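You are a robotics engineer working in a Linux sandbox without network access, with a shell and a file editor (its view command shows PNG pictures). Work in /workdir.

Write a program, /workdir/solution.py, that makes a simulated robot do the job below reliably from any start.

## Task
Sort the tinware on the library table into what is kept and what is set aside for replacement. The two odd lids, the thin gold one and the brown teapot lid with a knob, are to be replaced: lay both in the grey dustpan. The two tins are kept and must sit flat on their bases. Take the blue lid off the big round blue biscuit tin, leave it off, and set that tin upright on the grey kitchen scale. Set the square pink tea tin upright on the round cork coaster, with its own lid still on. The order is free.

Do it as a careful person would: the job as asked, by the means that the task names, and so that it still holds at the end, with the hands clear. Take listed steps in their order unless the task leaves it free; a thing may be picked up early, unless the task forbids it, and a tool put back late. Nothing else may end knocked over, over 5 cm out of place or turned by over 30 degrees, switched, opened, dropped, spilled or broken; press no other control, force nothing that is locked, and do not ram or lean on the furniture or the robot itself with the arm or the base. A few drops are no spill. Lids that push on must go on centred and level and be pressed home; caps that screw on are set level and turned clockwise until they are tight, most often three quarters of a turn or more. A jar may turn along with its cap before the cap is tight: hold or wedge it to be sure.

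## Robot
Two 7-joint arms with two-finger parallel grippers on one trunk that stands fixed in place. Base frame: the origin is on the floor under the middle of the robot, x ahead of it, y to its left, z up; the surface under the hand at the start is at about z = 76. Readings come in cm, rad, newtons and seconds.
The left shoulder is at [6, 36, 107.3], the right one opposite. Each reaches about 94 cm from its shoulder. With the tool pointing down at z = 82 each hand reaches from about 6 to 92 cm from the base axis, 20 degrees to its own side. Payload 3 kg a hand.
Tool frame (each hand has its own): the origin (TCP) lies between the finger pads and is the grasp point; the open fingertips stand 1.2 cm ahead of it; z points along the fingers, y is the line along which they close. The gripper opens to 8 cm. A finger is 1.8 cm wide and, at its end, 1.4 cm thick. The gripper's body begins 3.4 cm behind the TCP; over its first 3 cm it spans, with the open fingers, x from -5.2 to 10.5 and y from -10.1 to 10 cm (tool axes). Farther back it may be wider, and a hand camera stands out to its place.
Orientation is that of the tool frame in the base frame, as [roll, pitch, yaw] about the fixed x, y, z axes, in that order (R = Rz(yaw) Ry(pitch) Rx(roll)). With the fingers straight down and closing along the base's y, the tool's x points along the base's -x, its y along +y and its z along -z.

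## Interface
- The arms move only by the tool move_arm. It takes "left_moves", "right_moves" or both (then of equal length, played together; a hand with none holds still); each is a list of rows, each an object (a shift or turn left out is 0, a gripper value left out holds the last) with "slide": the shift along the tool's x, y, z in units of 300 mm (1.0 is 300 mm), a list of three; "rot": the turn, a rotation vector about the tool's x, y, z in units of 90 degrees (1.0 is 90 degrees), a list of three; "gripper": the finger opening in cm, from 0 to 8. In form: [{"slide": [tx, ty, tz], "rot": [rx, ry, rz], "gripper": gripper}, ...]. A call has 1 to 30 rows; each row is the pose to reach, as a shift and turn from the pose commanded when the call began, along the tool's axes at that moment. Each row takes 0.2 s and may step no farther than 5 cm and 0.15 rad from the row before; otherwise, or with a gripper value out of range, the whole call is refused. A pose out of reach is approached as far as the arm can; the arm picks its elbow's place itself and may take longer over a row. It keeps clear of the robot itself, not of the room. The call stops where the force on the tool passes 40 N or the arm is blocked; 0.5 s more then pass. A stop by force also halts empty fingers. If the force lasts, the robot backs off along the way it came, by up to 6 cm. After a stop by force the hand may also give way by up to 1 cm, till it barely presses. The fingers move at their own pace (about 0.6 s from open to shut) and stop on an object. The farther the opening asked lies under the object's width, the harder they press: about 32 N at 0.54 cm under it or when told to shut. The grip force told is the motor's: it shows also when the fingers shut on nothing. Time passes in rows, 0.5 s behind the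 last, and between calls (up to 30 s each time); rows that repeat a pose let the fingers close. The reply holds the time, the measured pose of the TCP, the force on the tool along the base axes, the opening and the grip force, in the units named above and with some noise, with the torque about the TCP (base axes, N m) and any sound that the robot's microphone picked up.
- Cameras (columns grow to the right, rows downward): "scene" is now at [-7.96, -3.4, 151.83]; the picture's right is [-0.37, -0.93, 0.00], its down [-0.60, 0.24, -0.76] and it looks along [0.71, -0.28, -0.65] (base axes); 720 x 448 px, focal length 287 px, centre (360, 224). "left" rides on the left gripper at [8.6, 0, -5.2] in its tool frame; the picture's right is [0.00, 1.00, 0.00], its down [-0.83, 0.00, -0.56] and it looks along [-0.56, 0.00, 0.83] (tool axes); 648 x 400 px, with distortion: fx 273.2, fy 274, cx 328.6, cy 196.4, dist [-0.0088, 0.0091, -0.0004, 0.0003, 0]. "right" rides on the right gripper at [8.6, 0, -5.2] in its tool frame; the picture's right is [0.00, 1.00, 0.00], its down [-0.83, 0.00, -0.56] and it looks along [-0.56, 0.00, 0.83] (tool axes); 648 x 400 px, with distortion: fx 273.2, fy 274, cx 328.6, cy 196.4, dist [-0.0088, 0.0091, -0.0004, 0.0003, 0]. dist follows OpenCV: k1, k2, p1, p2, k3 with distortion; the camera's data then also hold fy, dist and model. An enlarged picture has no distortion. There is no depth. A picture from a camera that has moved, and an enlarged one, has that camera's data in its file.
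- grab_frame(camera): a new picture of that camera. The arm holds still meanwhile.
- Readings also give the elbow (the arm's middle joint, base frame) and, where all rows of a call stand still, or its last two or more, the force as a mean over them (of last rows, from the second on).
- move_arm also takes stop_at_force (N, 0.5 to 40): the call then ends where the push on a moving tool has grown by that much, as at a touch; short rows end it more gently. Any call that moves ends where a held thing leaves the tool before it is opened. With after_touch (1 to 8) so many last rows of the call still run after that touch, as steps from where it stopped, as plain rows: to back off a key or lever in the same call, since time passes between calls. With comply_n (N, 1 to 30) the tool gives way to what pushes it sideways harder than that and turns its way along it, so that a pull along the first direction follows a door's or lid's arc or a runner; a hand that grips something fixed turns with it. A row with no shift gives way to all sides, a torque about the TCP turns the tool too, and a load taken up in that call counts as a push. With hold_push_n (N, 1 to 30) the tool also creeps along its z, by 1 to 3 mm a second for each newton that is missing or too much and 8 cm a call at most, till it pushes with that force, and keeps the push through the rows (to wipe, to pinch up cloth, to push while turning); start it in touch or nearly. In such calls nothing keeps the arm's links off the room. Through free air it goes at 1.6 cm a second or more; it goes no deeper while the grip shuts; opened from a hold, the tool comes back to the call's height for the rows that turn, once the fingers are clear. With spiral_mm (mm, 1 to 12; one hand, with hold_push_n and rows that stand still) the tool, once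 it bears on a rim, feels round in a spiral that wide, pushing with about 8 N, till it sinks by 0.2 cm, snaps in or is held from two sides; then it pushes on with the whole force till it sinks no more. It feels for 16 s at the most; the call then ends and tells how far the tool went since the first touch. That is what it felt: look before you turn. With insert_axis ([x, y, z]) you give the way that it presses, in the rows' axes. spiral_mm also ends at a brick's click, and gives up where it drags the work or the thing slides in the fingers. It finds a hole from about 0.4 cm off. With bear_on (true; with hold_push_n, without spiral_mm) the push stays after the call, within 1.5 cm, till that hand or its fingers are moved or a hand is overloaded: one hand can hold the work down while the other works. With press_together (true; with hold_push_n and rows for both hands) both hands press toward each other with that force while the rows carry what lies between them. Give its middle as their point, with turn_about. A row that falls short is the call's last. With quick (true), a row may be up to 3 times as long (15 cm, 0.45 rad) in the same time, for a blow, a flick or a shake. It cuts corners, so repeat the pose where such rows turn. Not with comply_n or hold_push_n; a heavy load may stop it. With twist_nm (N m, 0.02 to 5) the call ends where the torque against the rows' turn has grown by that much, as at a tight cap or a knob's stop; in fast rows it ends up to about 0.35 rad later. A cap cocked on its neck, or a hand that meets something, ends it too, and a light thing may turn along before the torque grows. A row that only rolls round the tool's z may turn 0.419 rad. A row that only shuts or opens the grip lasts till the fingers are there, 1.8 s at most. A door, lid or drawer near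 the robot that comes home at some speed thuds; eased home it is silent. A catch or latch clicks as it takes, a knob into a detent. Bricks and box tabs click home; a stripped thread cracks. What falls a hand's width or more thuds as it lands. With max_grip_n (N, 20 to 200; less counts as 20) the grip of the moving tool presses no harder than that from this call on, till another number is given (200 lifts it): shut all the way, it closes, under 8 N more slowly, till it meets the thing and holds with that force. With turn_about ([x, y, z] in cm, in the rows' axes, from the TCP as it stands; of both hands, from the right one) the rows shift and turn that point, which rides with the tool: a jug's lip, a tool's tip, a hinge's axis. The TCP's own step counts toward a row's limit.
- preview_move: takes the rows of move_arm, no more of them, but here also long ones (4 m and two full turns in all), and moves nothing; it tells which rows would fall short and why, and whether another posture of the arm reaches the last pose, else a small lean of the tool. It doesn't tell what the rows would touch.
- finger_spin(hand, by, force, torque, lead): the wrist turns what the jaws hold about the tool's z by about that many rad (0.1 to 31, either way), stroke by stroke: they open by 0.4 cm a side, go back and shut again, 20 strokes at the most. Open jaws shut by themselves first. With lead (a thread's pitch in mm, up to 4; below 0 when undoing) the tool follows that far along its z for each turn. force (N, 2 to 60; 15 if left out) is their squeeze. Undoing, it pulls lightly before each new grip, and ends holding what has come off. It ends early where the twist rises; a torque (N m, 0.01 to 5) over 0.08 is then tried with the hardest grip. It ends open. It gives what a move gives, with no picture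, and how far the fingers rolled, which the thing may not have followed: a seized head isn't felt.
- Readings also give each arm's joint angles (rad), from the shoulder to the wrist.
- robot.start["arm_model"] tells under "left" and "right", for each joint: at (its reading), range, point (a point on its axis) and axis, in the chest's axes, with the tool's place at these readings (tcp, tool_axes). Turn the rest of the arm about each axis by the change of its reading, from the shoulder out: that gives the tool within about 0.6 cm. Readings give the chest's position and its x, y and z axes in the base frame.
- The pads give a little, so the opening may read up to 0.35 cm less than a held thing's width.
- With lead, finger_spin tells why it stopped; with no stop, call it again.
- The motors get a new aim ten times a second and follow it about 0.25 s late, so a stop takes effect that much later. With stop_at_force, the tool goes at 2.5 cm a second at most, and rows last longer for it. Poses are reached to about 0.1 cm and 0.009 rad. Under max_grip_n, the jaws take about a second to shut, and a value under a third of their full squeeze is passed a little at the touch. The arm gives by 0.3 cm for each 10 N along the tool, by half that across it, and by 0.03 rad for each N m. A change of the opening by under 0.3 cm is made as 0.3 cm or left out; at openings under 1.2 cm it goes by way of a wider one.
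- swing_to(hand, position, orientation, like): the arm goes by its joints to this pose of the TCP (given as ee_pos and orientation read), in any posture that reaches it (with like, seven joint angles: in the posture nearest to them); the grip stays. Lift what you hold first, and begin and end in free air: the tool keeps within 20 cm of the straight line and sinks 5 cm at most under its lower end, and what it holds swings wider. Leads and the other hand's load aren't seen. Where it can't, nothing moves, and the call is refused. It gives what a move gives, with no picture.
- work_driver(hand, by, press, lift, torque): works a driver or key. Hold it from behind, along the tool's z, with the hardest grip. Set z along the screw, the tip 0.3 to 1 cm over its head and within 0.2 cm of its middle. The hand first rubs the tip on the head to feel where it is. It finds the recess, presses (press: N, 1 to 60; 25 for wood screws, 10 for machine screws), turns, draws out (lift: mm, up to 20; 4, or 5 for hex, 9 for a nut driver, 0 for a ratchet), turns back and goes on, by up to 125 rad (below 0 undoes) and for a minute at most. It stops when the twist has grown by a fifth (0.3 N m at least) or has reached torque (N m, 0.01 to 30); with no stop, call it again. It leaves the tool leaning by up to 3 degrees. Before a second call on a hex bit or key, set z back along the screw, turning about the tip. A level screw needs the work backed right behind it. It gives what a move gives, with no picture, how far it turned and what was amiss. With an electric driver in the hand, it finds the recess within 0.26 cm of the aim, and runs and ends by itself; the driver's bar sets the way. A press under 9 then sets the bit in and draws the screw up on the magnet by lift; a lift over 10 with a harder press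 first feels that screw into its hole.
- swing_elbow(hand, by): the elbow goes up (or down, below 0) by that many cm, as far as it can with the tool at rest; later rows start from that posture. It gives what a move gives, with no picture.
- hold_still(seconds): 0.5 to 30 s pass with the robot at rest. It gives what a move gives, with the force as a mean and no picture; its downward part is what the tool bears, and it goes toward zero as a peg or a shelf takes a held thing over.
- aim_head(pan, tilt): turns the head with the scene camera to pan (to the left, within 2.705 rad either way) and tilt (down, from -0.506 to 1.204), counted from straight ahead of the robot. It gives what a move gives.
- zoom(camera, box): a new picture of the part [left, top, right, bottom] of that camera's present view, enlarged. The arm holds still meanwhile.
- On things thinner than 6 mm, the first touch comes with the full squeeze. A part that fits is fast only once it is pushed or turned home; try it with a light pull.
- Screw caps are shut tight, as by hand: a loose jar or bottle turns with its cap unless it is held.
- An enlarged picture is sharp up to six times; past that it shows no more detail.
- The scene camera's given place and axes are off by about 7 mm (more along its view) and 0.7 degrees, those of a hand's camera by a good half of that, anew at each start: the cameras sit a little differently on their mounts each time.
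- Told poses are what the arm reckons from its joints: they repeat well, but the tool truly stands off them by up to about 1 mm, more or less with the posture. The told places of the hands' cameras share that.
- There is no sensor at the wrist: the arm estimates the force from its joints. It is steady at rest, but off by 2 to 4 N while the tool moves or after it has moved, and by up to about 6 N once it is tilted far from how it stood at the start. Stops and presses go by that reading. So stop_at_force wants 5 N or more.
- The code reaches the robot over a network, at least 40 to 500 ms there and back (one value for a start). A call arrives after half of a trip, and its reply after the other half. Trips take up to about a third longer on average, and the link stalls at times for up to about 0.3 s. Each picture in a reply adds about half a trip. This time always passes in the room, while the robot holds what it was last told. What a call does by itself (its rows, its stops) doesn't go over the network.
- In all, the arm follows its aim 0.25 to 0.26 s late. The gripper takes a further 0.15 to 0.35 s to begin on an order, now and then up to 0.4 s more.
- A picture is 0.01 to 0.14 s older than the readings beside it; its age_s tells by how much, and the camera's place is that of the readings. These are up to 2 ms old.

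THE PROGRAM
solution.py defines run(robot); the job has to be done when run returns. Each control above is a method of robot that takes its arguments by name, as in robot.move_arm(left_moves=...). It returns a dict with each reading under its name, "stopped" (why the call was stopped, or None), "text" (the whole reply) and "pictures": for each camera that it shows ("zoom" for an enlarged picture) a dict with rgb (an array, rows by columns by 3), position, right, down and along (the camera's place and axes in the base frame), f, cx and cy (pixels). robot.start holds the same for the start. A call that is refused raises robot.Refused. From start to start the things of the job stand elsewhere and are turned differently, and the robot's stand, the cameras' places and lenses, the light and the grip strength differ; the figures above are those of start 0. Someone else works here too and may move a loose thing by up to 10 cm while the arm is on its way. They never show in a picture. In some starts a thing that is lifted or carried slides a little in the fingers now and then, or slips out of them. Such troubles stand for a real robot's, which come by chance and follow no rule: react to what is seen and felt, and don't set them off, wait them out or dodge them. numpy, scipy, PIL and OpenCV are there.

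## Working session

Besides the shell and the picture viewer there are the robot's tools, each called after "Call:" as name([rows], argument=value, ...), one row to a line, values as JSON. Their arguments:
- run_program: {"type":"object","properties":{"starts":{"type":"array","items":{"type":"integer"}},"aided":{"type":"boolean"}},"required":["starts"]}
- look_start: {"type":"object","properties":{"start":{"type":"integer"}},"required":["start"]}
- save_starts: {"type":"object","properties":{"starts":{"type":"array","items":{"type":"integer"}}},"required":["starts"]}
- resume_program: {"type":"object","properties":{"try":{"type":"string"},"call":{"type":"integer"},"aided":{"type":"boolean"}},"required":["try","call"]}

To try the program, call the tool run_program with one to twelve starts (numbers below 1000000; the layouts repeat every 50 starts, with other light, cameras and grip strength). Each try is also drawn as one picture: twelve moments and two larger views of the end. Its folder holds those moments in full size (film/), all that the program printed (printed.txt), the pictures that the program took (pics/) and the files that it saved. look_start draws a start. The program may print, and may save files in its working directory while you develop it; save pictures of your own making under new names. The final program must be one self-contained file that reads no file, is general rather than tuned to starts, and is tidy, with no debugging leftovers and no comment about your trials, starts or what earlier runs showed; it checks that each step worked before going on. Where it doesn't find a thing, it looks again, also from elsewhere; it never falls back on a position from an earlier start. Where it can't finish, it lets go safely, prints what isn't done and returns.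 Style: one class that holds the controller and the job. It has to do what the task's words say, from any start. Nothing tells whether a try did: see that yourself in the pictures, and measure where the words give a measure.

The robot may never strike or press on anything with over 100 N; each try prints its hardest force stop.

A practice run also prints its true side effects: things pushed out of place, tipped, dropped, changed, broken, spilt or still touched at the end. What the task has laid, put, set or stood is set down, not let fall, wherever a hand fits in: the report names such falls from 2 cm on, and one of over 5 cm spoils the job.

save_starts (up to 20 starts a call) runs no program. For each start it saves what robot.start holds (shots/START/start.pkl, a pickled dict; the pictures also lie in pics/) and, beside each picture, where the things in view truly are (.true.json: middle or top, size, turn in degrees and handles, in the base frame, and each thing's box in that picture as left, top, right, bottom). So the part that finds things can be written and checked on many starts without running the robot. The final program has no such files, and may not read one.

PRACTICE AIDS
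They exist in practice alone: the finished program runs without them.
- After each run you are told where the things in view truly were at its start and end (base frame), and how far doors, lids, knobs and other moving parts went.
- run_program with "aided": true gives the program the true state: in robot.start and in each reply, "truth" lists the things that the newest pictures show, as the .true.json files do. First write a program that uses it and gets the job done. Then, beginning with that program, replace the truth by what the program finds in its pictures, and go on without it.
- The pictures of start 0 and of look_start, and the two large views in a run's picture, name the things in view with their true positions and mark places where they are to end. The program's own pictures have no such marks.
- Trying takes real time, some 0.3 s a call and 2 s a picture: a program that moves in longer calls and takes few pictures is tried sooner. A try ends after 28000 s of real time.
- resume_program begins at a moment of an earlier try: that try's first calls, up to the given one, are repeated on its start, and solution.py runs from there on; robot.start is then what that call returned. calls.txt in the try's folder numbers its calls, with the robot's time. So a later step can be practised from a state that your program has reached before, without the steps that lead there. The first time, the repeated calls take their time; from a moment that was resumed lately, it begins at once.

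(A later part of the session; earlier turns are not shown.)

Call:
run_program(starts=[32,33,34,35,36,37,38,39,40,41,42,43])

```text
start 32: the program ran to its end; ended at 405 s after 184 calls; force stops 0; side effects: none; picture: runs/038_start32/film.png
truly, at the start (base frame, cm): wax tin lid middle [45.2, 19.0, 85.2], turned -90.0 degrees; dustpan top [37.0, -27.0, 76.5], turned -90.0 degrees; teapot lid middle [60.2, -10.2, 78.0], turned 153.0 degrees; biscuit tin middle [52.0, 20.0, 80.2], turned -90.0 degrees; kitchen scale pan top [84.8, 9.0, 77.8], turned -90.0 degrees; tea tin middle [34.5, 14.3, 81.6], turned -157.0 degrees; coaster middle [60.3, 2.0, 76.3], turned 90.0 degrees; kettle lid middle [87.4, -25.6, 97.5], turned to -0.0 degrees (shut 0.0, open 82.0); lid middle [52.0, 20.0, 84.8], turned -90.0 degrees; mug middle [64.0, -26.0, 80.7], turned -70.0 degrees; milk jug middle [80.0, -11.0, 81.0], turned 90.0 degrees; lid middle [34.5, 14.3, 86.7], turned -157.0 degrees; kettle switch middle [76.7, -28.1, 79.8], turned to 0.0 degrees (shut 0.0, open 14.0); kettle middle [86.6, -28.3, 87.4], turned -105.0 degrees; mug middle [69.0, -40.0, 80.7], turned -120.0 degrees; kitchen scale tare button middle [74.4, 3.5, 77.9], slid to -0.0 (shut 0.0, open 0.2)
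truly, at the end (base frame, cm): wax tin lid middle [42.2, -27.4, 76.8], turned -94.0 degrees; dustpan top [37.0, -27.0, 76.5], turned -90.0 degrees; teapot lid middle [32.2, -27.3, 78.4], turned 60.0 degrees; biscuit tin middle [85.0, 9.4, 82.0], turned -69.0 degrees; tea tin middle [60.4, 2.0, 82.2], turned -150.0 degrees; coaster middle [60.3, 2.0, 76.3], turned 90.0 degrees; lid middle [46.2, 44.0, 77.7], turned -90.0 degrees; water jug middle [63.0, -79.0, 86.5], turned 70.0 degrees; book middle [61.0, -58.0, 77.5], turned -179.0 degrees; book middle [62.0, 66.0, 77.5], turned 38.0 degrees; teaspoon middle [54.0, -37.0, 76.7], turned -85.0 degrees
truly, parts that move: kettle lid turns from 0 (shut) to 82 (open) degrees: -0 at the start, -0 to -0 on the way, -0 at the end; kettle switch turns from 0 (shut) to 14 (open) degrees: 0 at the start, 0 to 0 on the way, 0 at the end; kitchen scale tare button slides from 0 (shut) to 2 (open) mm: -0 at the start, -0 to -0 on the way, -0 at the end; middle table drawer slides from 0 (shut) to 281 (open) mm: 0 at the start, 0 to 0 on the way, 0 at the end; right table drawer slides from 0 (shut) to 281 (open) mm: 0 at the start, 0 to 0 on the way, 0 at the end; left table drawer slides from 0 (shut) to 281 (open) mm: 0 at the start, 0 to 0 on the way, 0 at the end
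The tinware is sorted.

start 33: the program ran to its end; ended at 323 s after 170 calls; force stops 0; side effects: none; picture: runs/038_start33/film.png
truly, at the start (base frame, cm): wax tin lid middle [45.2, 14.0, 85.2], turned -90.0 degrees; dustpan top [37.0, -32.0, 76.5], turned -90.0 degrees; teapot lid middle [59.0, -15.9, 78.0], turned -20.0 degrees; biscuit tin middle [52.0, 15.0, 80.2], turned -90.0 degrees; kitchen scale pan top [84.8, 4.0, 77.8], turned -90.0 degrees; tea tin middle [33.0, -4.1, 81.6], turned -117.0 degrees; coaster middle [62.0, -4.0, 76.3], turned -90.0 degrees; lid middle [52.0, 15.0, 84.8], turned -90.0 degrees; mug middle [64.0, -31.0, 80.7], turned -70.0 degrees; kettle lid middle [87.4, -30.6, 97.5], turned to -0.0 degrees (shut 0.0, open 82.0); mug middle [69.0, -45.0, 80.7], turned -120.0 degrees; teaspoon middle [54.0, -42.0, 76.7], turned -85.0 degrees; kettle switch middle [76.7, -33.1, 79.8], turned to 0.0 degrees (shut 0.0, open 14.0); kitchen scale tare button middle [74.4, -1.5, 77.9], slid to -0.0 (shut 0.0, open 0.2); lid middle [33.0, -4.1, 86.7], turned -117.0 degrees; dustpan middle [37.0, -28.2, 79.2], turned -90.0 degrees
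truly, at the end (base frame, cm): wax tin lid middle [42.1, -32.3, 76.8], turned -91.0 degrees; dustpan top [37.0, -32.0, 76.5], turned -90.0 degrees; teapot lid middle [32.3, -32.2, 78.4], turned -5.0 degrees; biscuit tin middle [84.8, 4.6, 82.0], turned -82.0 degrees; tea tin middle [62.1, -4.0, 82.2], turned -120.0 degrees; coaster middle [62.0, -4.0, 76.3], turned -90.0 degrees; book middle [61.0, -63.0, 77.5], turned -179.0 degrees; book middle [62.0, 61.0, 77.5], turned 38.0 degrees; lid middle [46.1, 39.0, 77.7], turned -89.0 degrees; teaspoon middle [54.0, -42.0, 76.7], turned -85.0 degrees; water jug middle [63.0, -84.0, 86.5], turned 70.0 degrees; dustpan middle [37.0, -28.2, 79.2], turned -90.0 degrees; right table drawer middle [41.1, -58.3, 65.3], slid to 0.0 (shut 0.0, open 28.1)
truly, parts that move: kettle lid turns from 0 (shut) to 82 (open) degrees: -0 at the start, -0 to -0 on the way, -0 at the end; kettle switch turns from 0 (shut) to 14 (open) degrees: 0 at the start, 0 to 0 on the way, 0 at the end; kitchen scale tare button slides from 0 (shut) to 2 (open) mm: -0 at the start, -0 to -0 on the way, -0 at the end; right table drawer slides from 0 (shut) to 281 (open) mm: 0 at the start, 0 to 0 on the way, 0 at the end; middle table drawer slides from 0 (shut) to 281 (open) mm: 0 at the start, 0 to 0 on the way, 0 at the end; left table drawer slides from 0 (shut) to 281 (open) mm: 0 at the start, 0 to 0 on the way, 0 at the end
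The tinware is sorted.

start 34: the program ran to its end; ended at 334 s after 165 calls; force stops 0; side effects: none; picture: runs/038_start34/film.png
truly, at the start (base frame, cm): wax tin lid middle [50.2, 14.0, 85.2], turned -90.0 degrees; dustpan top [42.0, -32.0, 76.5], turned -90.0 degrees; teapot lid middle [63.0, -17.0, 78.0], turned -90.0 degrees; biscuit tin middle [57.0, 15.0, 80.2], turned -90.0 degrees; kitchen scale pan top [89.8, 4.0, 77.8], turned -90.0 degrees; tea tin middle [40.2, 1.5, 81.6], turned 101.0 degrees; coaster middle [64.9, -3.3, 76.3], turned -72.0 degrees; lid middle [57.0, 15.0, 84.8], turned -90.0 degrees; lid middle [40.2, 1.5, 86.7], turned 101.0 degrees; dustpan middle [42.0, -28.2, 79.2], turned -90.0 degrees; mug middle [69.0, -31.0, 80.7], turned -70.0 degrees; teaspoon middle [59.0, -42.0, 76.7], turned -85.0 degrees; milk jug middle [85.0, -16.0, 81.0], turned 90.0 degrees; kitchen scale tare button middle [79.4, -1.5, 77.9], slid to -0.0 (shut 0.0, open 0.2)
truly, at the end (base frame, cm): wax tin lid middle [47.3, -32.5, 76.8], turned -91.0 degrees; dustpan top [42.0, -32.0, 76.5], turned -90.0 degrees; teapot lid middle [37.2, -32.5, 78.4], turned -90.0 degrees; biscuit tin middle [88.7, 5.8, 82.0], turned -90.0 degrees; tea tin middle [65.1, -3.2, 82.2], turned 105.0 degrees; coaster middle [64.9, -3.3, 76.3], turned -72.0 degrees; lid middle [50.9, 39.0, 77.7], turned -90.0 degrees; book middle [66.0, -63.0, 77.5], turned -179.0 degrees; teaspoon middle [59.0, -42.0, 76.7], turned -85.0 degrees; book middle [67.0, 61.0, 77.5], turned 38.0 degrees; dustpan middle [42.0, -28.2, 79.2], turned -90.0 degrees
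truly, parts that move: kitchen scale tare button slides from 0 (shut) to 2 (open) mm: -0 at the start, -0 to -0 on the way, -0 at the end; middle table drawer slides from 0 (shut) to 281 (open) mm: 0 at the start, 0 to 0 on the way, 0 at the end; right table drawer slides from 0 (shut) to 281 (open) mm: 0 at the start, 0 to 0 on the way, 0 at the end; kettle switch turns from 0 (shut) to 14 (open) degrees: 0 at the start, 0 to 0 on the way, 0 at the end; kettle lid turns from 0 (shut) to 82 (open) degrees: -0 at the start, -0 to -0 on the way, -0 at the end; left table drawer slides from 0 (shut) to 281 (open) mm: 0 at the start, 0 to 0 on the way, 0 at the end
The tinware is sorted.

start 35: the program ran to its end; ended at 368 s after 165 calls; force stops 0; side effects: none; picture: runs/038_start35/film.png
truly, at the start (base frame, cm): wax tin lid middle [45.2, 14.0, 85.2], turned -90.0 degrees; dustpan top [37.0, -32.0, 76.5], turned -90.0 degrees; teapot lid middle [58.0, -17.0, 78.0], turned -90.0 degrees; biscuit tin middle [52.0, 15.0, 80.2], turned -90.0 degrees; kitchen scale pan top [84.8, 4.0, 77.8], turned -90.0 degrees; tea tin middle [32.2, 0.1, 81.6], turned -31.0 degrees; coaster middle [57.9, -5.4, 76.3], turned 170.0 degrees; lid middle [52.0, 15.0, 84.8], turned -90.0 degrees; mug middle [64.0, -31.0, 80.7], turned -70.0 degrees; kettle lid middle [87.4, -30.6, 97.5], turned to -0.0 degrees (shut 0.0, open 82.0); kettle switch middle [76.7, -33.1, 79.8], turned to 0.0 degrees (shut 0.0, open 14.0); milk jug middle [80.0, -16.0, 81.0], turned 90.0 degrees; mug middle [69.0, -45.0, 80.7], turned -120.0 degrees; teaspoon middle [54.0, -42.0, 76.7], turned -85.0 degrees; lid middle [32.2, 0.1, 86.7], turned -31.0 degrees; dustpan middle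 [37.0, -28.2, 79.2], turned -90.0 degrees
truly, at the end (base frame, cm): wax tin lid middle [42.1, -32.6, 76.8], turned -93.0 degrees; dustpan top [37.0, -32.0, 76.5], turned -90.0 degrees; teapot lid middle [31.9, -32.8, 78.4], turned -90.0 degrees; biscuit tin middle [85.2, 4.3, 82.0], turned -84.0 degrees; tea tin middle [57.9, -5.4, 82.2], turned -30.0 degrees; coaster middle [57.9, -5.4, 76.3], turned 170.0 degrees; book middle [61.0, -63.0, 77.5], turned -179.0 degrees; book middle [62.0, 61.0, 77.5], turned 38.0 degrees; lid middle [46.2, 39.0, 77.7], turned -90.0 degrees; teaspoon middle [54.0, -42.0, 76.7], turned -85.0 degrees; water jug middle [63.0, -84.0, 86.5], turned 70.0 degrees; dustpan middle [37.0, -28.2, 79.2], turned -90.0 degrees; right table drawer middle [41.1, -58.3, 65.3], slid to 0.0 (shut 0.0, open 28.1)
truly, parts that move: kettle lid turns from 0 (shut) to 82 (open) degrees: -0 at the start, -0 to -0 on the way, -0 at the end; kettle switch turns from 0 (shut) to 14 (open) degrees: 0 at the start, 0 to 0 on the way, 0 at the end; kitchen scale tare button slides from 0 (shut) to 2 (open) mm: -0 at the start, -0 to -0 on the way, -0 at the end; right table drawer slides from 0 (shut) to 281 (open) mm: 0 at the start, 0 to 0 on the way, 0 at the end; middle table drawer slides from 0 (shut) to 281 (open) mm: 0 at the start, 0 to 0 on the way, 0 at the end; left table drawer slides from 0 (shut) to 281 (open) mm: 0 at the start, 0 to 0 on the way, 0 at the end
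The tinware is sorted.

start 36: the program ran to its end; ended at 389 s after 191 calls; force stops 0; side effects: none; picture: runs/038_start36/film.png
truly, at the start (base frame, cm): wax tin lid middle [40.2, 9.0, 85.2], turned -90.0 degrees; dustpan top [32.0, -37.0, 76.5], turned -90.0 degrees; teapot lid middle [53.0, -22.0, 78.0], turned -90.0 degrees; biscuit tin middle [47.0, 10.0, 80.2], turned -90.0 degrees; kitchen scale pan top [79.8, -1.0, 77.8], turned -90.0 degrees; tea tin middle [25.5, -8.7, 81.6], turned -151.0 degrees; coaster middle [60.3, -11.0, 76.3], turned -177.0 degrees; lid middle [47.0, 10.0, 84.8], turned -90.0 degrees; kettle lid middle [82.4, -35.6, 97.5], turned to -0.0 degrees (shut 0.0, open 82.0); mug middle [59.0, -36.0, 80.7], turned -70.0 degrees; kettle switch middle [71.7, -38.1, 79.8], turned to 0.0 degrees (shut 0.0, open 14.0); mug middle [64.0, -50.0, 80.7], turned -120.0 degrees; kettle middle [81.6, -38.3, 87.4], turned -105.0 degrees; milk jug middle [75.0, -21.0, 81.0], turned 90.0 degrees; kitchen scale tare button middle [69.4, -6.5, 77.9], slid to -0.0 (shut 0.0, open 0.2); teaspoon middle [49.0, -47.0, 76.7], turned -85.0 degrees
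truly, at the end (base frame, cm): wax tin lid middle [38.5, -40.6, 76.8], turned -91.0 degrees; dustpan top [32.0, -37.0, 76.5], turned -90.0 degrees; teapot lid middle [25.5, -40.5, 78.4], turned -90.0 degrees; biscuit tin middle [80.0, -0.5, 82.0], turned -90.0 degrees; tea tin middle [60.1, -10.9, 82.2], turned -150.0 degrees; coaster middle [60.3, -11.0, 76.3], turned -177.0 degrees; teaspoon middle [49.0, -47.0, 76.7], turned -85.0 degrees; book middle [56.0, -68.0, 77.5], turned -179.0 degrees; book middle [57.0, 56.0, 77.5], turned 38.0 degrees; felt dauber middle [63.0, 72.0, 78.9], turned -90.0 degrees; dustpan middle [32.0, -33.2, 79.2], turned -90.0 degrees; mug middle [64.0, -50.0, 80.7], turned -120.0 degrees; water jug middle [58.0, -89.0, 86.5], turned 70.0 degrees; lid middle [41.0, 33.9, 77.7], turned -90.0 degrees
truly, parts that move: kettle lid turns from 0 (shut) to 82 (open) degrees: -0 at the start, -0 to -0 on the way, -0 at the end; kettle switch turns from 0 (shut) to 14 (open) degrees: 0 at the start, 0 to 0 on the way, 0 at the end; kitchen scale tare button slides from 0 (shut) to 2 (open) mm: -0 at the start, -0 to -0 on the way, -0 at the end; right table drawer slides from 0 (shut) to 281 (open) mm: 0 at the start, 0 to 0 on the way, 0 at the end; middle table drawer slides from 0 (shut) to 281 (open) mm: 0 at the start, 0 to 0 on the way, 0 at the end; left table drawer slides from 0 (shut) to 281 (open) mm: 0 at the start, 0 to 0 on the way, 0 at the end
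The tinware is sorted.

start 37: the program ran to its end; ended at 382 s after 164 calls; force stops 0; side effects: none; picture: runs/038_start37/film.png
truly, at the start (base frame, cm): wax tin lid middle [45.2, 14.0, 85.2], turned -90.0 degrees; dustpan top [37.0, -32.0, 76.5], turned -90.0 degrees; teapot lid middle [64.7, -17.0, 78.0], turned -13.0 degrees; biscuit tin middle [52.0, 15.0, 80.2], turned -90.0 degrees; kitchen scale pan top [84.8, 4.0, 77.8], turned -90.0 degrees; tea tin middle [36.4, -2.4, 81.6], turned -111.0 degrees; coaster middle [59.2, -2.6, 76.3], turned -83.0 degrees; lid middle [52.0, 15.0, 84.8], turned -90.0 degrees; mug middle [64.0, -31.0, 80.7], turned -70.0 degrees; dustpan middle [37.0, -28.2, 79.2], turned -90.0 degrees; lid middle [36.4, -2.4, 86.7], turned -111.0 degrees; teaspoon middle [54.0, -42.0, 76.7], turned -85.0 degrees; mug middle [69.0, -45.0, 80.7], turned -120.0 degrees; kettle switch middle [76.7, -33.1, 79.8], turned to 0.0 degrees (shut 0.0, open 14.0); milk jug middle [80.0, -16.0, 81.0], turned 90.0 degrees; kitchen scale tare button middle [74.4, -1.5, 77.9], slid to -0.0 (shut 0.0, open 0.2)
truly, at the end (base frame, cm): wax tin lid middle [42.2, -32.7, 76.8], turned -89.0 degrees; dustpan top [37.0, -32.0, 76.5], turned -90.0 degrees; teapot lid middle [32.0, -32.6, 78.4], turned 32.0 degrees; biscuit tin middle [85.1, 4.3, 82.0], turned -84.0 degrees; tea tin middle [59.3, -2.5, 82.2], turned -120.0 degrees; coaster middle [59.2, -2.6, 76.3], turned -83.0 degrees; book middle [61.0, -63.0, 77.5], turned -179.0 degrees; book middle [62.0, 61.0, 77.5], turned 38.0 degrees; lid middle [46.0, 39.0, 77.7], turned -89.0 degrees; teaspoon middle [54.0, -42.0, 76.7], turned -85.0 degrees; water jug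 middle [63.0, -84.0, 86.5], turned 70.0 degrees; dustpan middle [37.0, -28.2, 79.2], turned -90.0 degrees; right table drawer middle [41.1, -58.3, 65.3], slid to 0.0 (shut 0.0, open 28.1)
truly, parts that move: kettle switch turns from 0 (shut) to 14 (open) degrees: 0 at the start, 0 to 0 on the way, 0 at the end; kitchen scale tare button slides from 0 (shut) to 2 (open) mm: -0 at the start, -0 to -0 on the way, -0 at the end; right table drawer slides from 0 (shut) to 281 (open) mm: 0 at the start, 0 to 0 on the way, 0 at the end; middle table drawer slides from 0 (shut) to 281 (open) mm: 0 at the start, 0 to 0 on the way, 0 at the end; left table drawer slides from 0 (shut) to 281 (open) mm: 0 at the start, 0 to 0 on the way, 0 at the end; kettle lid turns from 0 (shut) to 82 (open) degrees: -0 at the start, -0 to -0 on the way, -0 at the end
The tinware is sorted.

start 38: the program ran to its end; ended at 316 s after 165 calls; force stops 0; side effects: none; picture: runs/038_start38/film.png
truly, at the start (base frame, cm): wax tin lid middle [50.2, 14.0, 85.2], turned -90.0 degrees; dustpan top [42.0, -32.0, 76.5], turned -90.0 degrees; teapot lid middle [64.3, -16.3, 78.0], turned -67.0 degrees; biscuit tin middle [57.0, 15.0, 80.2], turned -90.0 degrees; kitchen scale pan top [89.8, 4.0, 77.8], turned -90.0 degrees; tea tin middle [40.1, -3.2, 81.6], turned -46.0 degrees; coaster middle [67.0, -4.0, 76.3], turned -90.0 degrees; mug middle [69.0, -31.0, 80.7], turned -70.0 degrees; lid middle [57.0, 15.0, 84.8], turned -90.0 degrees; lid middle [40.1, -3.2, 86.7], turned -46.0 degrees; dustpan middle [42.0, -28.2, 79.2], turned -90.0 degrees; teaspoon middle [59.0, -42.0, 76.7], turned -85.0 degrees; kettle lid middle [92.4, -30.6, 97.5], turned to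 -0.0 degrees (shut 0.0, open 82.0); kettle switch middle [81.7, -33.1, 79.8], turned to 0.0 degrees (shut 0.0, open 14.0); mug middle [74.0, -45.0, 80.7], turned -120.0 degrees; milk jug middle [85.0, -16.0, 81.0], turned 90.0 degrees
truly, at the end (base frame, cm): wax tin lid middle [46.9, -32.8, 76.8], turned -89.0 degrees; dustpan top [42.0, -32.0, 76.5], turned -90.0 degrees; teapot lid middle [36.9, -32.8, 78.4], turned -67.0 degrees; biscuit tin middle [88.9, 5.3, 82.0], turned -90.0 degrees; tea tin middle [67.2, -4.0, 82.2], turned -45.0 degrees; coaster middle [67.0, -4.0, 76.3], turned -90.0 degrees; lid middle [51.0, 39.0, 77.7], turned -90.0 degrees; book middle [66.0, -63.0, 77.5], turned -179.0 degrees; teaspoon middle [59.0, -42.0, 76.7], turned -85.0 degrees; book middle [67.0, 61.0, 77.5], turned 38.0 degrees; dustpan middle [42.0, -28.2, 79.2], turned -90.0 degrees
truly, parts that move: kettle lid turns from 0 (shut) to 82 (open) degrees: -0 at the start, -0 to -0 on the way, -0 at the end; kettle switch turns from 0 (shut) to 14 (open) degrees: 0 at the start, 0 to 0 on the way, 0 at the end; kitchen scale tare button slides from 0 (shut) to 2 (open) mm: -0 at the start, -0 to -0 on the way, -0 at the end; middle table drawer slides from 0 (shut) to 281 (open) mm: 0 at the start, 0 to 0 on the way, 0 at the end; left table drawer slides from 0 (shut) to 281 (open) mm: 0 at the start, 0 to 0 on the way, 0 at the end; right table drawer slides from 0 (shut) to 281 (open) mm: 0 at the start, 0 to 0 on the way, 0 at the end
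The tinware is sorted.

start 39: the program ran to its end; ended at 354 s after 170 calls; force stops 0; side effects: none; picture: runs/038_start39/film.png
truly, at the start (base frame, cm): wax tin lid middle [50.2, 9.0, 85.2], turned -90.0 degrees; dustpan top [39.4, -46.5, 76.5], turned 83.0 degrees; teapot lid middle [71.9, -21.4, 78.0], turned 172.0 degrees; biscuit tin middle [57.0, 10.0, 80.2], turned -90.0 degrees; kitchen scale pan top [89.8, -1.0, 77.8], turned -90.0 degrees; tea tin middle [36.9, -1.7, 81.6], turned 8.0 degrees; coaster middle [67.0, -9.0, 76.3], turned -90.0 degrees; mug middle [69.0, -36.0, 80.7], turned -70.0 degrees; lid middle [57.0, 10.0, 84.8], turned -90.0 degrees; teaspoon middle [59.0, -47.0, 76.7], turned -85.0 degrees; mug middle [74.0, -50.0, 80.7], turned -120.0 degrees; kettle lid middle [92.4, -35.6, 97.5], turned to -0.0 degrees (shut 0.0, open 82.0); kettle switch middle [81.7, -38.1, 79.8], turned to 0.0 degrees (shut 0.0, open 14.0); dustpan middle [38.9, -50.3, 79.2], turned 83.0 degrees; lid middle [36.9, -1.7, 86.7], turned 8.0 degrees; milk jug middle [85.0, -21.0, 81.0], turned 90.0 degrees
truly, at the end (base frame, cm): wax tin lid middle [44.5, -46.3, 76.8], turned -91.0 degrees; dustpan top [39.4, -46.5, 76.5], turned 83.0 degrees; teapot lid middle [35.2, -44.9, 78.4], turned 75.0 degrees; biscuit tin middle [88.5, 0.6, 82.0], turned -94.0 degrees; tea tin middle [66.7, -8.9, 82.2], turned 14.0 degrees; coaster middle [67.0, -9.0, 76.3], turned -90.0 degrees; dustpan middle [38.9, -50.3, 79.2], turned 83.0 degrees; teaspoon middle [59.0, -47.0, 76.7], turned -85.0 degrees; book middle [66.0, -68.0, 77.5], turned -179.0 degrees; book middle [67.0, 56.0, 77.5], turned 38.0 degrees; lid middle [50.9, 34.1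, 77.7], turned -90.0 degrees
truly, parts that move: kettle lid turns from 0 (shut) to 82 (open) degrees: -0 at the start, -0 to -0 on the way, -0 at the end; kettle switch turns from 0 (shut) to 14 (open) degrees: 0 at the start, 0 to 0 on the way, 0 at the end; middle table drawer slides from 0 (shut) to 281 (open) mm: 0 at the start, 0 to 0 on the way, 0 at the end; kitchen scale tare button slides from 0 (shut) to 2 (open) mm: -0 at the start, -0 to -0 on the way, -0 at the end; left table drawer slides from 0 (shut) to 281 (open) mm: 0 at the start, 0 to 0 on the way, 0 at the end; right table drawer slides from 0 (shut) to 281 (open) mm: 0 at the start, 0 to 0 on the way, 0 at the end
The tinware is sorted.

start 40: the program ran to its end; ended at 373 s after 187 calls; force stops 0; side effects: none; picture: runs/038_start40/film.png
truly, at the start (base frame, cm): wax tin lid middle [50.2, 19.0, 85.2], turned -90.0 degrees; dustpan top [40.0, -30.8, 76.5], turned -98.0 degrees; teapot lid middle [63.0, -12.0, 78.0], turned -90.0 degrees; biscuit tin middle [57.0, 20.0, 80.2], turned -90.0 degrees; kitchen scale pan top [89.8, 9.0, 77.8], turned -90.0 degrees; tea tin middle [35.3, 9.6, 81.6], turned 73.0 degrees; coaster middle [61.3, 0.4, 76.3], turned 23.0 degrees; lid middle [57.0, 20.0, 84.8], turned -90.0 degrees; mug middle [69.0, -26.0, 80.7], turned -70.0 degrees; lid middle [35.3, 9.6, 86.7], turned 73.0 degrees; kettle lid middle [92.4, -25.6, 97.5], turned to -0.0 degrees (shut 0.0, open 82.0); dustpan middle [40.5, -27.1, 79.2], turned -98.0 degrees; teaspoon middle [59.0, -37.0, 76.7], turned -85.0 degrees; kettle switch middle [81.7, -28.1, 79.8], turned to 0.0 degrees (shut 0.0, open 14.0); milk jug middle [85.0, -11.0, 81.0], turned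 90.0 degrees; mug middle [74.0, -40.0, 80.7], turned -120.0 degrees
truly, at the end (base frame, cm): wax tin lid middle [45.1, -31.9, 76.8], turned -91.0 degrees; dustpan top [40.0, -30.8, 76.5], turned -98.0 degrees; teapot lid middle [34.9, -30.4, 78.4], turned -90.0 degrees; biscuit tin middle [90.0, 9.3, 82.0], turned -99.0 degrees; tea tin middle [61.3, 0.3, 82.2], turned 60.0 degrees; coaster middle [61.3, 0.4, 76.3], turned 23.0 degrees; lid middle [51.1, 44.0, 77.7], turned -90.0 degrees; water jug middle [68.0, -79.0, 86.5], turned 70.0 degrees; book middle [66.0, -58.0, 77.5], turned -179.0 degrees; book middle [67.0, 66.0, 77.5], turned 38.0 degrees
truly, parts that move: kettle lid turns from 0 (shut) to 82 (open) degrees: -0 at the start, -0 to -0 on the way, -0 at the end; kettle switch turns from 0 (shut) to 14 (open) degrees: 0 at the start, 0 to 0 on the way, 0 at the end; kitchen scale tare button slides from 0 (shut) to 2 (open) mm: -0 at the start, -0 to -0 on the way, -0 at the end; middle table drawer slides from 0 (shut) to 281 (open) mm: 0 at the start, 0 to 0 on the way, 0 at the end; left table drawer slides from 0 (shut) to 281 (open) mm: 0 at the start, 0 to 0 on the way, 0 at the end; right table drawer slides from 0 (shut) to 281 (open) mm: 0 at the start, 0 to 0 on the way, 0 at the end
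The tinware is sorted.

start 41: the program ran to its end; ended at 374 s after 164 calls; force stops 0; side effects: none; picture: runs/038_start41/film.png
truly, at the start (base frame, cm): wax tin lid middle [50.2, 14.0, 85.2], turned -90.0 degrees; dustpan top [40.9, -36.4, 76.5], turned -79.0 degrees; teapot lid middle [69.3, -15.8, 78.0], turned -6.0 degrees; biscuit tin middle [57.0, 15.0, 80.2], turned -90.0 degrees; kitchen scale pan top [89.8, 4.0, 77.8], turned -90.0 degrees; tea tin middle [42.9, -6.7, 81.6], turned 122.0 degrees; coaster middle [67.0, -4.0, 76.3], turned -90.0 degrees; lid middle [42.9, -6.7, 86.7], turned 122.0 degrees; lid middle [57.0, 15.0, 84.8], turned -90.0 degrees; mug middle [69.0, -31.0, 80.7], turned -70.0 degrees; dustpan middle [40.2, -32.7, 79.2], turned -79.0 degrees; teaspoon middle [59.0, -42.0, 76.7], turned -85.0 degrees; kitchen scale tare button middle [79.4, -1.5, 77.9], slid to -0.0 (shut 0.0, open 0.2); kettle switch middle [81.7, -33.1, 79.8], turned to 0.0 degrees (shut 0.0, open 14.0); milk jug middle [85.0, -16.0, 81.0], turned 90.0 degrees; mug middle [74.0, -45.0, 80.7], turned -120.0 degrees
truly, at the end (base frame, cm): wax tin lid middle [45.9, -35.6, 76.8], turned -91.0 degrees; dustpan top [40.9, -36.4, 76.5], turned -79.0 degrees; teapot lid middle [36.1, -37.7, 78.4], turned 38.0 degrees; biscuit tin middle [88.6, 5.7, 82.0], turned -90.0 degrees; tea tin middle [66.9, -4.0, 82.2], turned 120.0 degrees; coaster middle [67.0, -4.0, 76.3], turned -90.0 degrees; lid middle [50.8, 39.1, 77.7], turned -90.0 degrees; dustpan middle [40.2, -32.7, 79.2], turned -79.0 degrees; book middle [66.0, -63.0, 77.5], turned -179.0 degrees; book middle [67.0, 61.0, 77.5], turned 38.0 degrees; teaspoon middle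 [59.0, -42.0, 76.7], turned -85.0 degrees
truly, parts that move: kitchen scale tare button slides from 0 (shut) to 2 (open) mm: -0 at the start, -0 to -0 on the way, -0 at the end; kettle switch turns from 0 (shut) to 14 (open) degrees: 0 at the start, 0 to 0 on the way, 0 at the end; middle table drawer slides from 0 (shut) to 281 (open) mm: 0 at the start, 0 to 0 on the way, 0 at the end; left table drawer slides from 0 (shut) to 281 (open) mm: 0 at the start, 0 to 0 on the way, 0 at the end; right table drawer slides from 0 (shut) to 281 (open) mm: 0 at the start, 0 to 0 on the way, 0 at the end; kettle lid turns from 0 (shut) to 82 (open) degrees: -0 at the start, -0 to -0 on the way, -0 at the end
The tinware is sorted.

start 42: the program ran to its end; ended at 332 s after 168 calls; force stops 0; side effects: none; picture: runs/038_start42/film.png
truly, at the start (base frame, cm): wax tin lid middle [45.2, 14.0, 85.2], turned -90.0 degrees; dustpan top [35.8, -36.9, 76.5], turned 87.0 degrees; teapot lid middle [60.0, -15.2, 78.0], turned -172.0 degrees; biscuit tin middle [52.0, 15.0, 80.2], turned -90.0 degrees; kitchen scale pan top [84.8, 4.0, 77.8], turned -90.0 degrees; tea tin middle [29.5, 7.6, 81.6], turned -99.0 degrees; coaster middle [55.4, -2.6, 76.3], turned 79.0 degrees; lid middle [52.0, 15.0, 84.8], turned -90.0 degrees; mug middle [64.0, -31.0, 80.7], turned -70.0 degrees; lid middle [29.5, 7.6, 86.7], turned -99.0 degrees; dustpan middle [35.6, -40.7, 79.2], turned 87.0 degrees; milk jug middle [80.0, -16.0, 81.0], turned 90.0 degrees; teaspoon middle [54.0, -42.0, 76.7], turned -85.0 degrees; kettle switch middle [76.7, -33.1, 79.8], turned to 0.0 degrees (shut 0.0, open 14.0); kettle lid middle [87.4, -30.6, 97.5], turned to -0.0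 degrees (shut 0.0, open 82.0); mug middle [69.0, -45.0, 80.7], turned -120.0 degrees
truly, at the end (base frame, cm): wax tin lid middle [30.7, -36.0, 76.8], turned -121.0 degrees; dustpan top [35.8, -36.9, 76.5], turned 87.0 degrees; teapot lid middle [40.7, -36.5, 78.4], turned -174.0 degrees; biscuit tin middle [84.9, 4.4, 82.0], turned -87.0 degrees; tea tin middle [55.5, -2.7, 82.2], turned -105.0 degrees; coaster middle [55.4, -2.6, 76.3], turned 79.0 degrees; book middle [61.0, -63.0, 77.5], turned -179.0 degrees; book middle [62.0, 61.0, 77.5], turned 38.0 degrees; lid middle [46.0, 39.0, 77.7], turned -89.0 degrees; teaspoon middle [54.0, -42.0, 76.7], turned -85.0 degrees; dustpan middle [35.6, -40.7, 79.2], turned 87.0 degrees; water jug middle [63.0, -84.0, 86.5], turned 70.0 degrees; right table drawer middle [41.1, -58.3, 65.3], slid to 0.0 (shut 0.0, open 28.1)
truly, parts that move: kettle switch turns from 0 (shut) to 14 (open) degrees: 0 at the start, 0 to 0 on the way, 0 at the end; kettle lid turns from 0 (shut) to 82 (open) degrees: -0 at the start, -0 to -0 on the way, -0 at the end; kitchen scale tare button slides from 0 (shut) to 2 (open) mm: -0 at the start, -0 to -0 on the way, -0 at the end; right table drawer slides from 0 (shut) to 281 (open) mm: 0 at the start, 0 to 0 on the way, 0 at the end; middle table drawer slides from 0 (shut) to 281 (open) mm: 0 at the start, 0 to 0 on the way, 0 at the end; left table drawer slides from 0 (shut) to 281 (open) mm: 0 at the start, 0 to 0 on the way, 0 at the end
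The tinware is sorted.

start 43: the program ran to its end; ended at 338 s after 165 calls; force stops 0; side effects: none; picture: runs/038_start43/film.png
truly, at the start (base frame, cm): wax tin lid middle [45.2, 19.0, 85.2], turned -90.0 degrees; dustpan top [37.0, -27.0, 76.5], turned -90.0 degrees; teapot lid middle [59.2, -12.3, 78.0], turned 114.0 degrees; biscuit tin middle [52.0, 20.0, 80.2], turned -90.0 degrees; kitchen scale pan top [84.8, 9.0, 77.8], turned -90.0 degrees; tea tin middle [34.2, 12.6, 81.6], turned 102.0 degrees; coaster middle [55.1, 1.7, 76.3], turned 85.0 degrees; lid middle [52.0, 20.0, 84.8], turned -90.0 degrees; mug middle [64.0, -26.0, 80.7], turned -70.0 degrees; lid middle [34.2, 12.6, 86.7], turned 102.0 degrees; kettle lid middle [87.4, -25.6, 97.5], turned to -0.0 degrees (shut 0.0, open 82.0); milk jug middle [80.0, -11.0, 81.0], turned 90.0 degrees; kettle switch middle [76.7, -28.1, 79.8], turned to 0.0 degrees (shut 0.0, open 14.0); dustpan middle [37.0, -23.2, 79.2], turned -90.0 degrees; kitchen scale tare button middle [74.4, 3.5, 77.9], slid to -0.0 (shut 0.0, open 0.2); mug middle [69.0, -40.0, 80.7], turned -120.0 degrees
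truly, at the end (base frame, cm): wax tin lid middle [42.2, -27.4, 76.8], turned -92.0 degrees; dustpan top [37.0, -27.0, 76.5], turned -90.0 degrees; teapot lid middle [32.0, -27.5, 78.4], turned 129.0 degrees; biscuit tin middle [85.1, 9.5, 82.0], turned -66.0 degrees; tea tin middle [55.0, 1.6, 82.2], turned 105.0 degrees; coaster middle [55.1, 1.7, 76.3], turned 85.0 degrees; lid middle [46.0, 44.0, 77.7], turned -90.0 degrees; water jug middle [63.0, -79.0, 86.5], turned 70.0 degrees; book middle [61.0, -58.0, 77.5], turned -179.0 degrees; book middle [62.0, 66.0, 77.5], turned 38.0 degrees; teaspoon middle [54.0, -37.0, 76.7], turned -85.0 degrees
truly, parts that move: kettle lid turns from 0 (shut) to 82 (open) degrees: -0 at the start, -0 to -0 on the way, -0 at the end; kettle switch turns from 0 (shut) to 14 (open) degrees: 0 at the start, 0 to 0 on the way, 0 at the end; kitchen scale tare button slides from 0 (shut) to 2 (open) mm: -0 at the start, -0 to -0 on the way, -0 at the end; middle table drawer slides from 0 (shut) to 281 (open) mm: 0 at the start, 0 to 0 on the way, 0 at the end; right table drawer slides from 0 (shut) to 281 (open) mm: 0 at the start, 0 to 0 on the way, 0 at the end; left table drawer slides from 0 (shut) to 281 (open) mm: 0 at the start, 0 to 0 on the way, 0 at the end
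The tinware is sorted.
```

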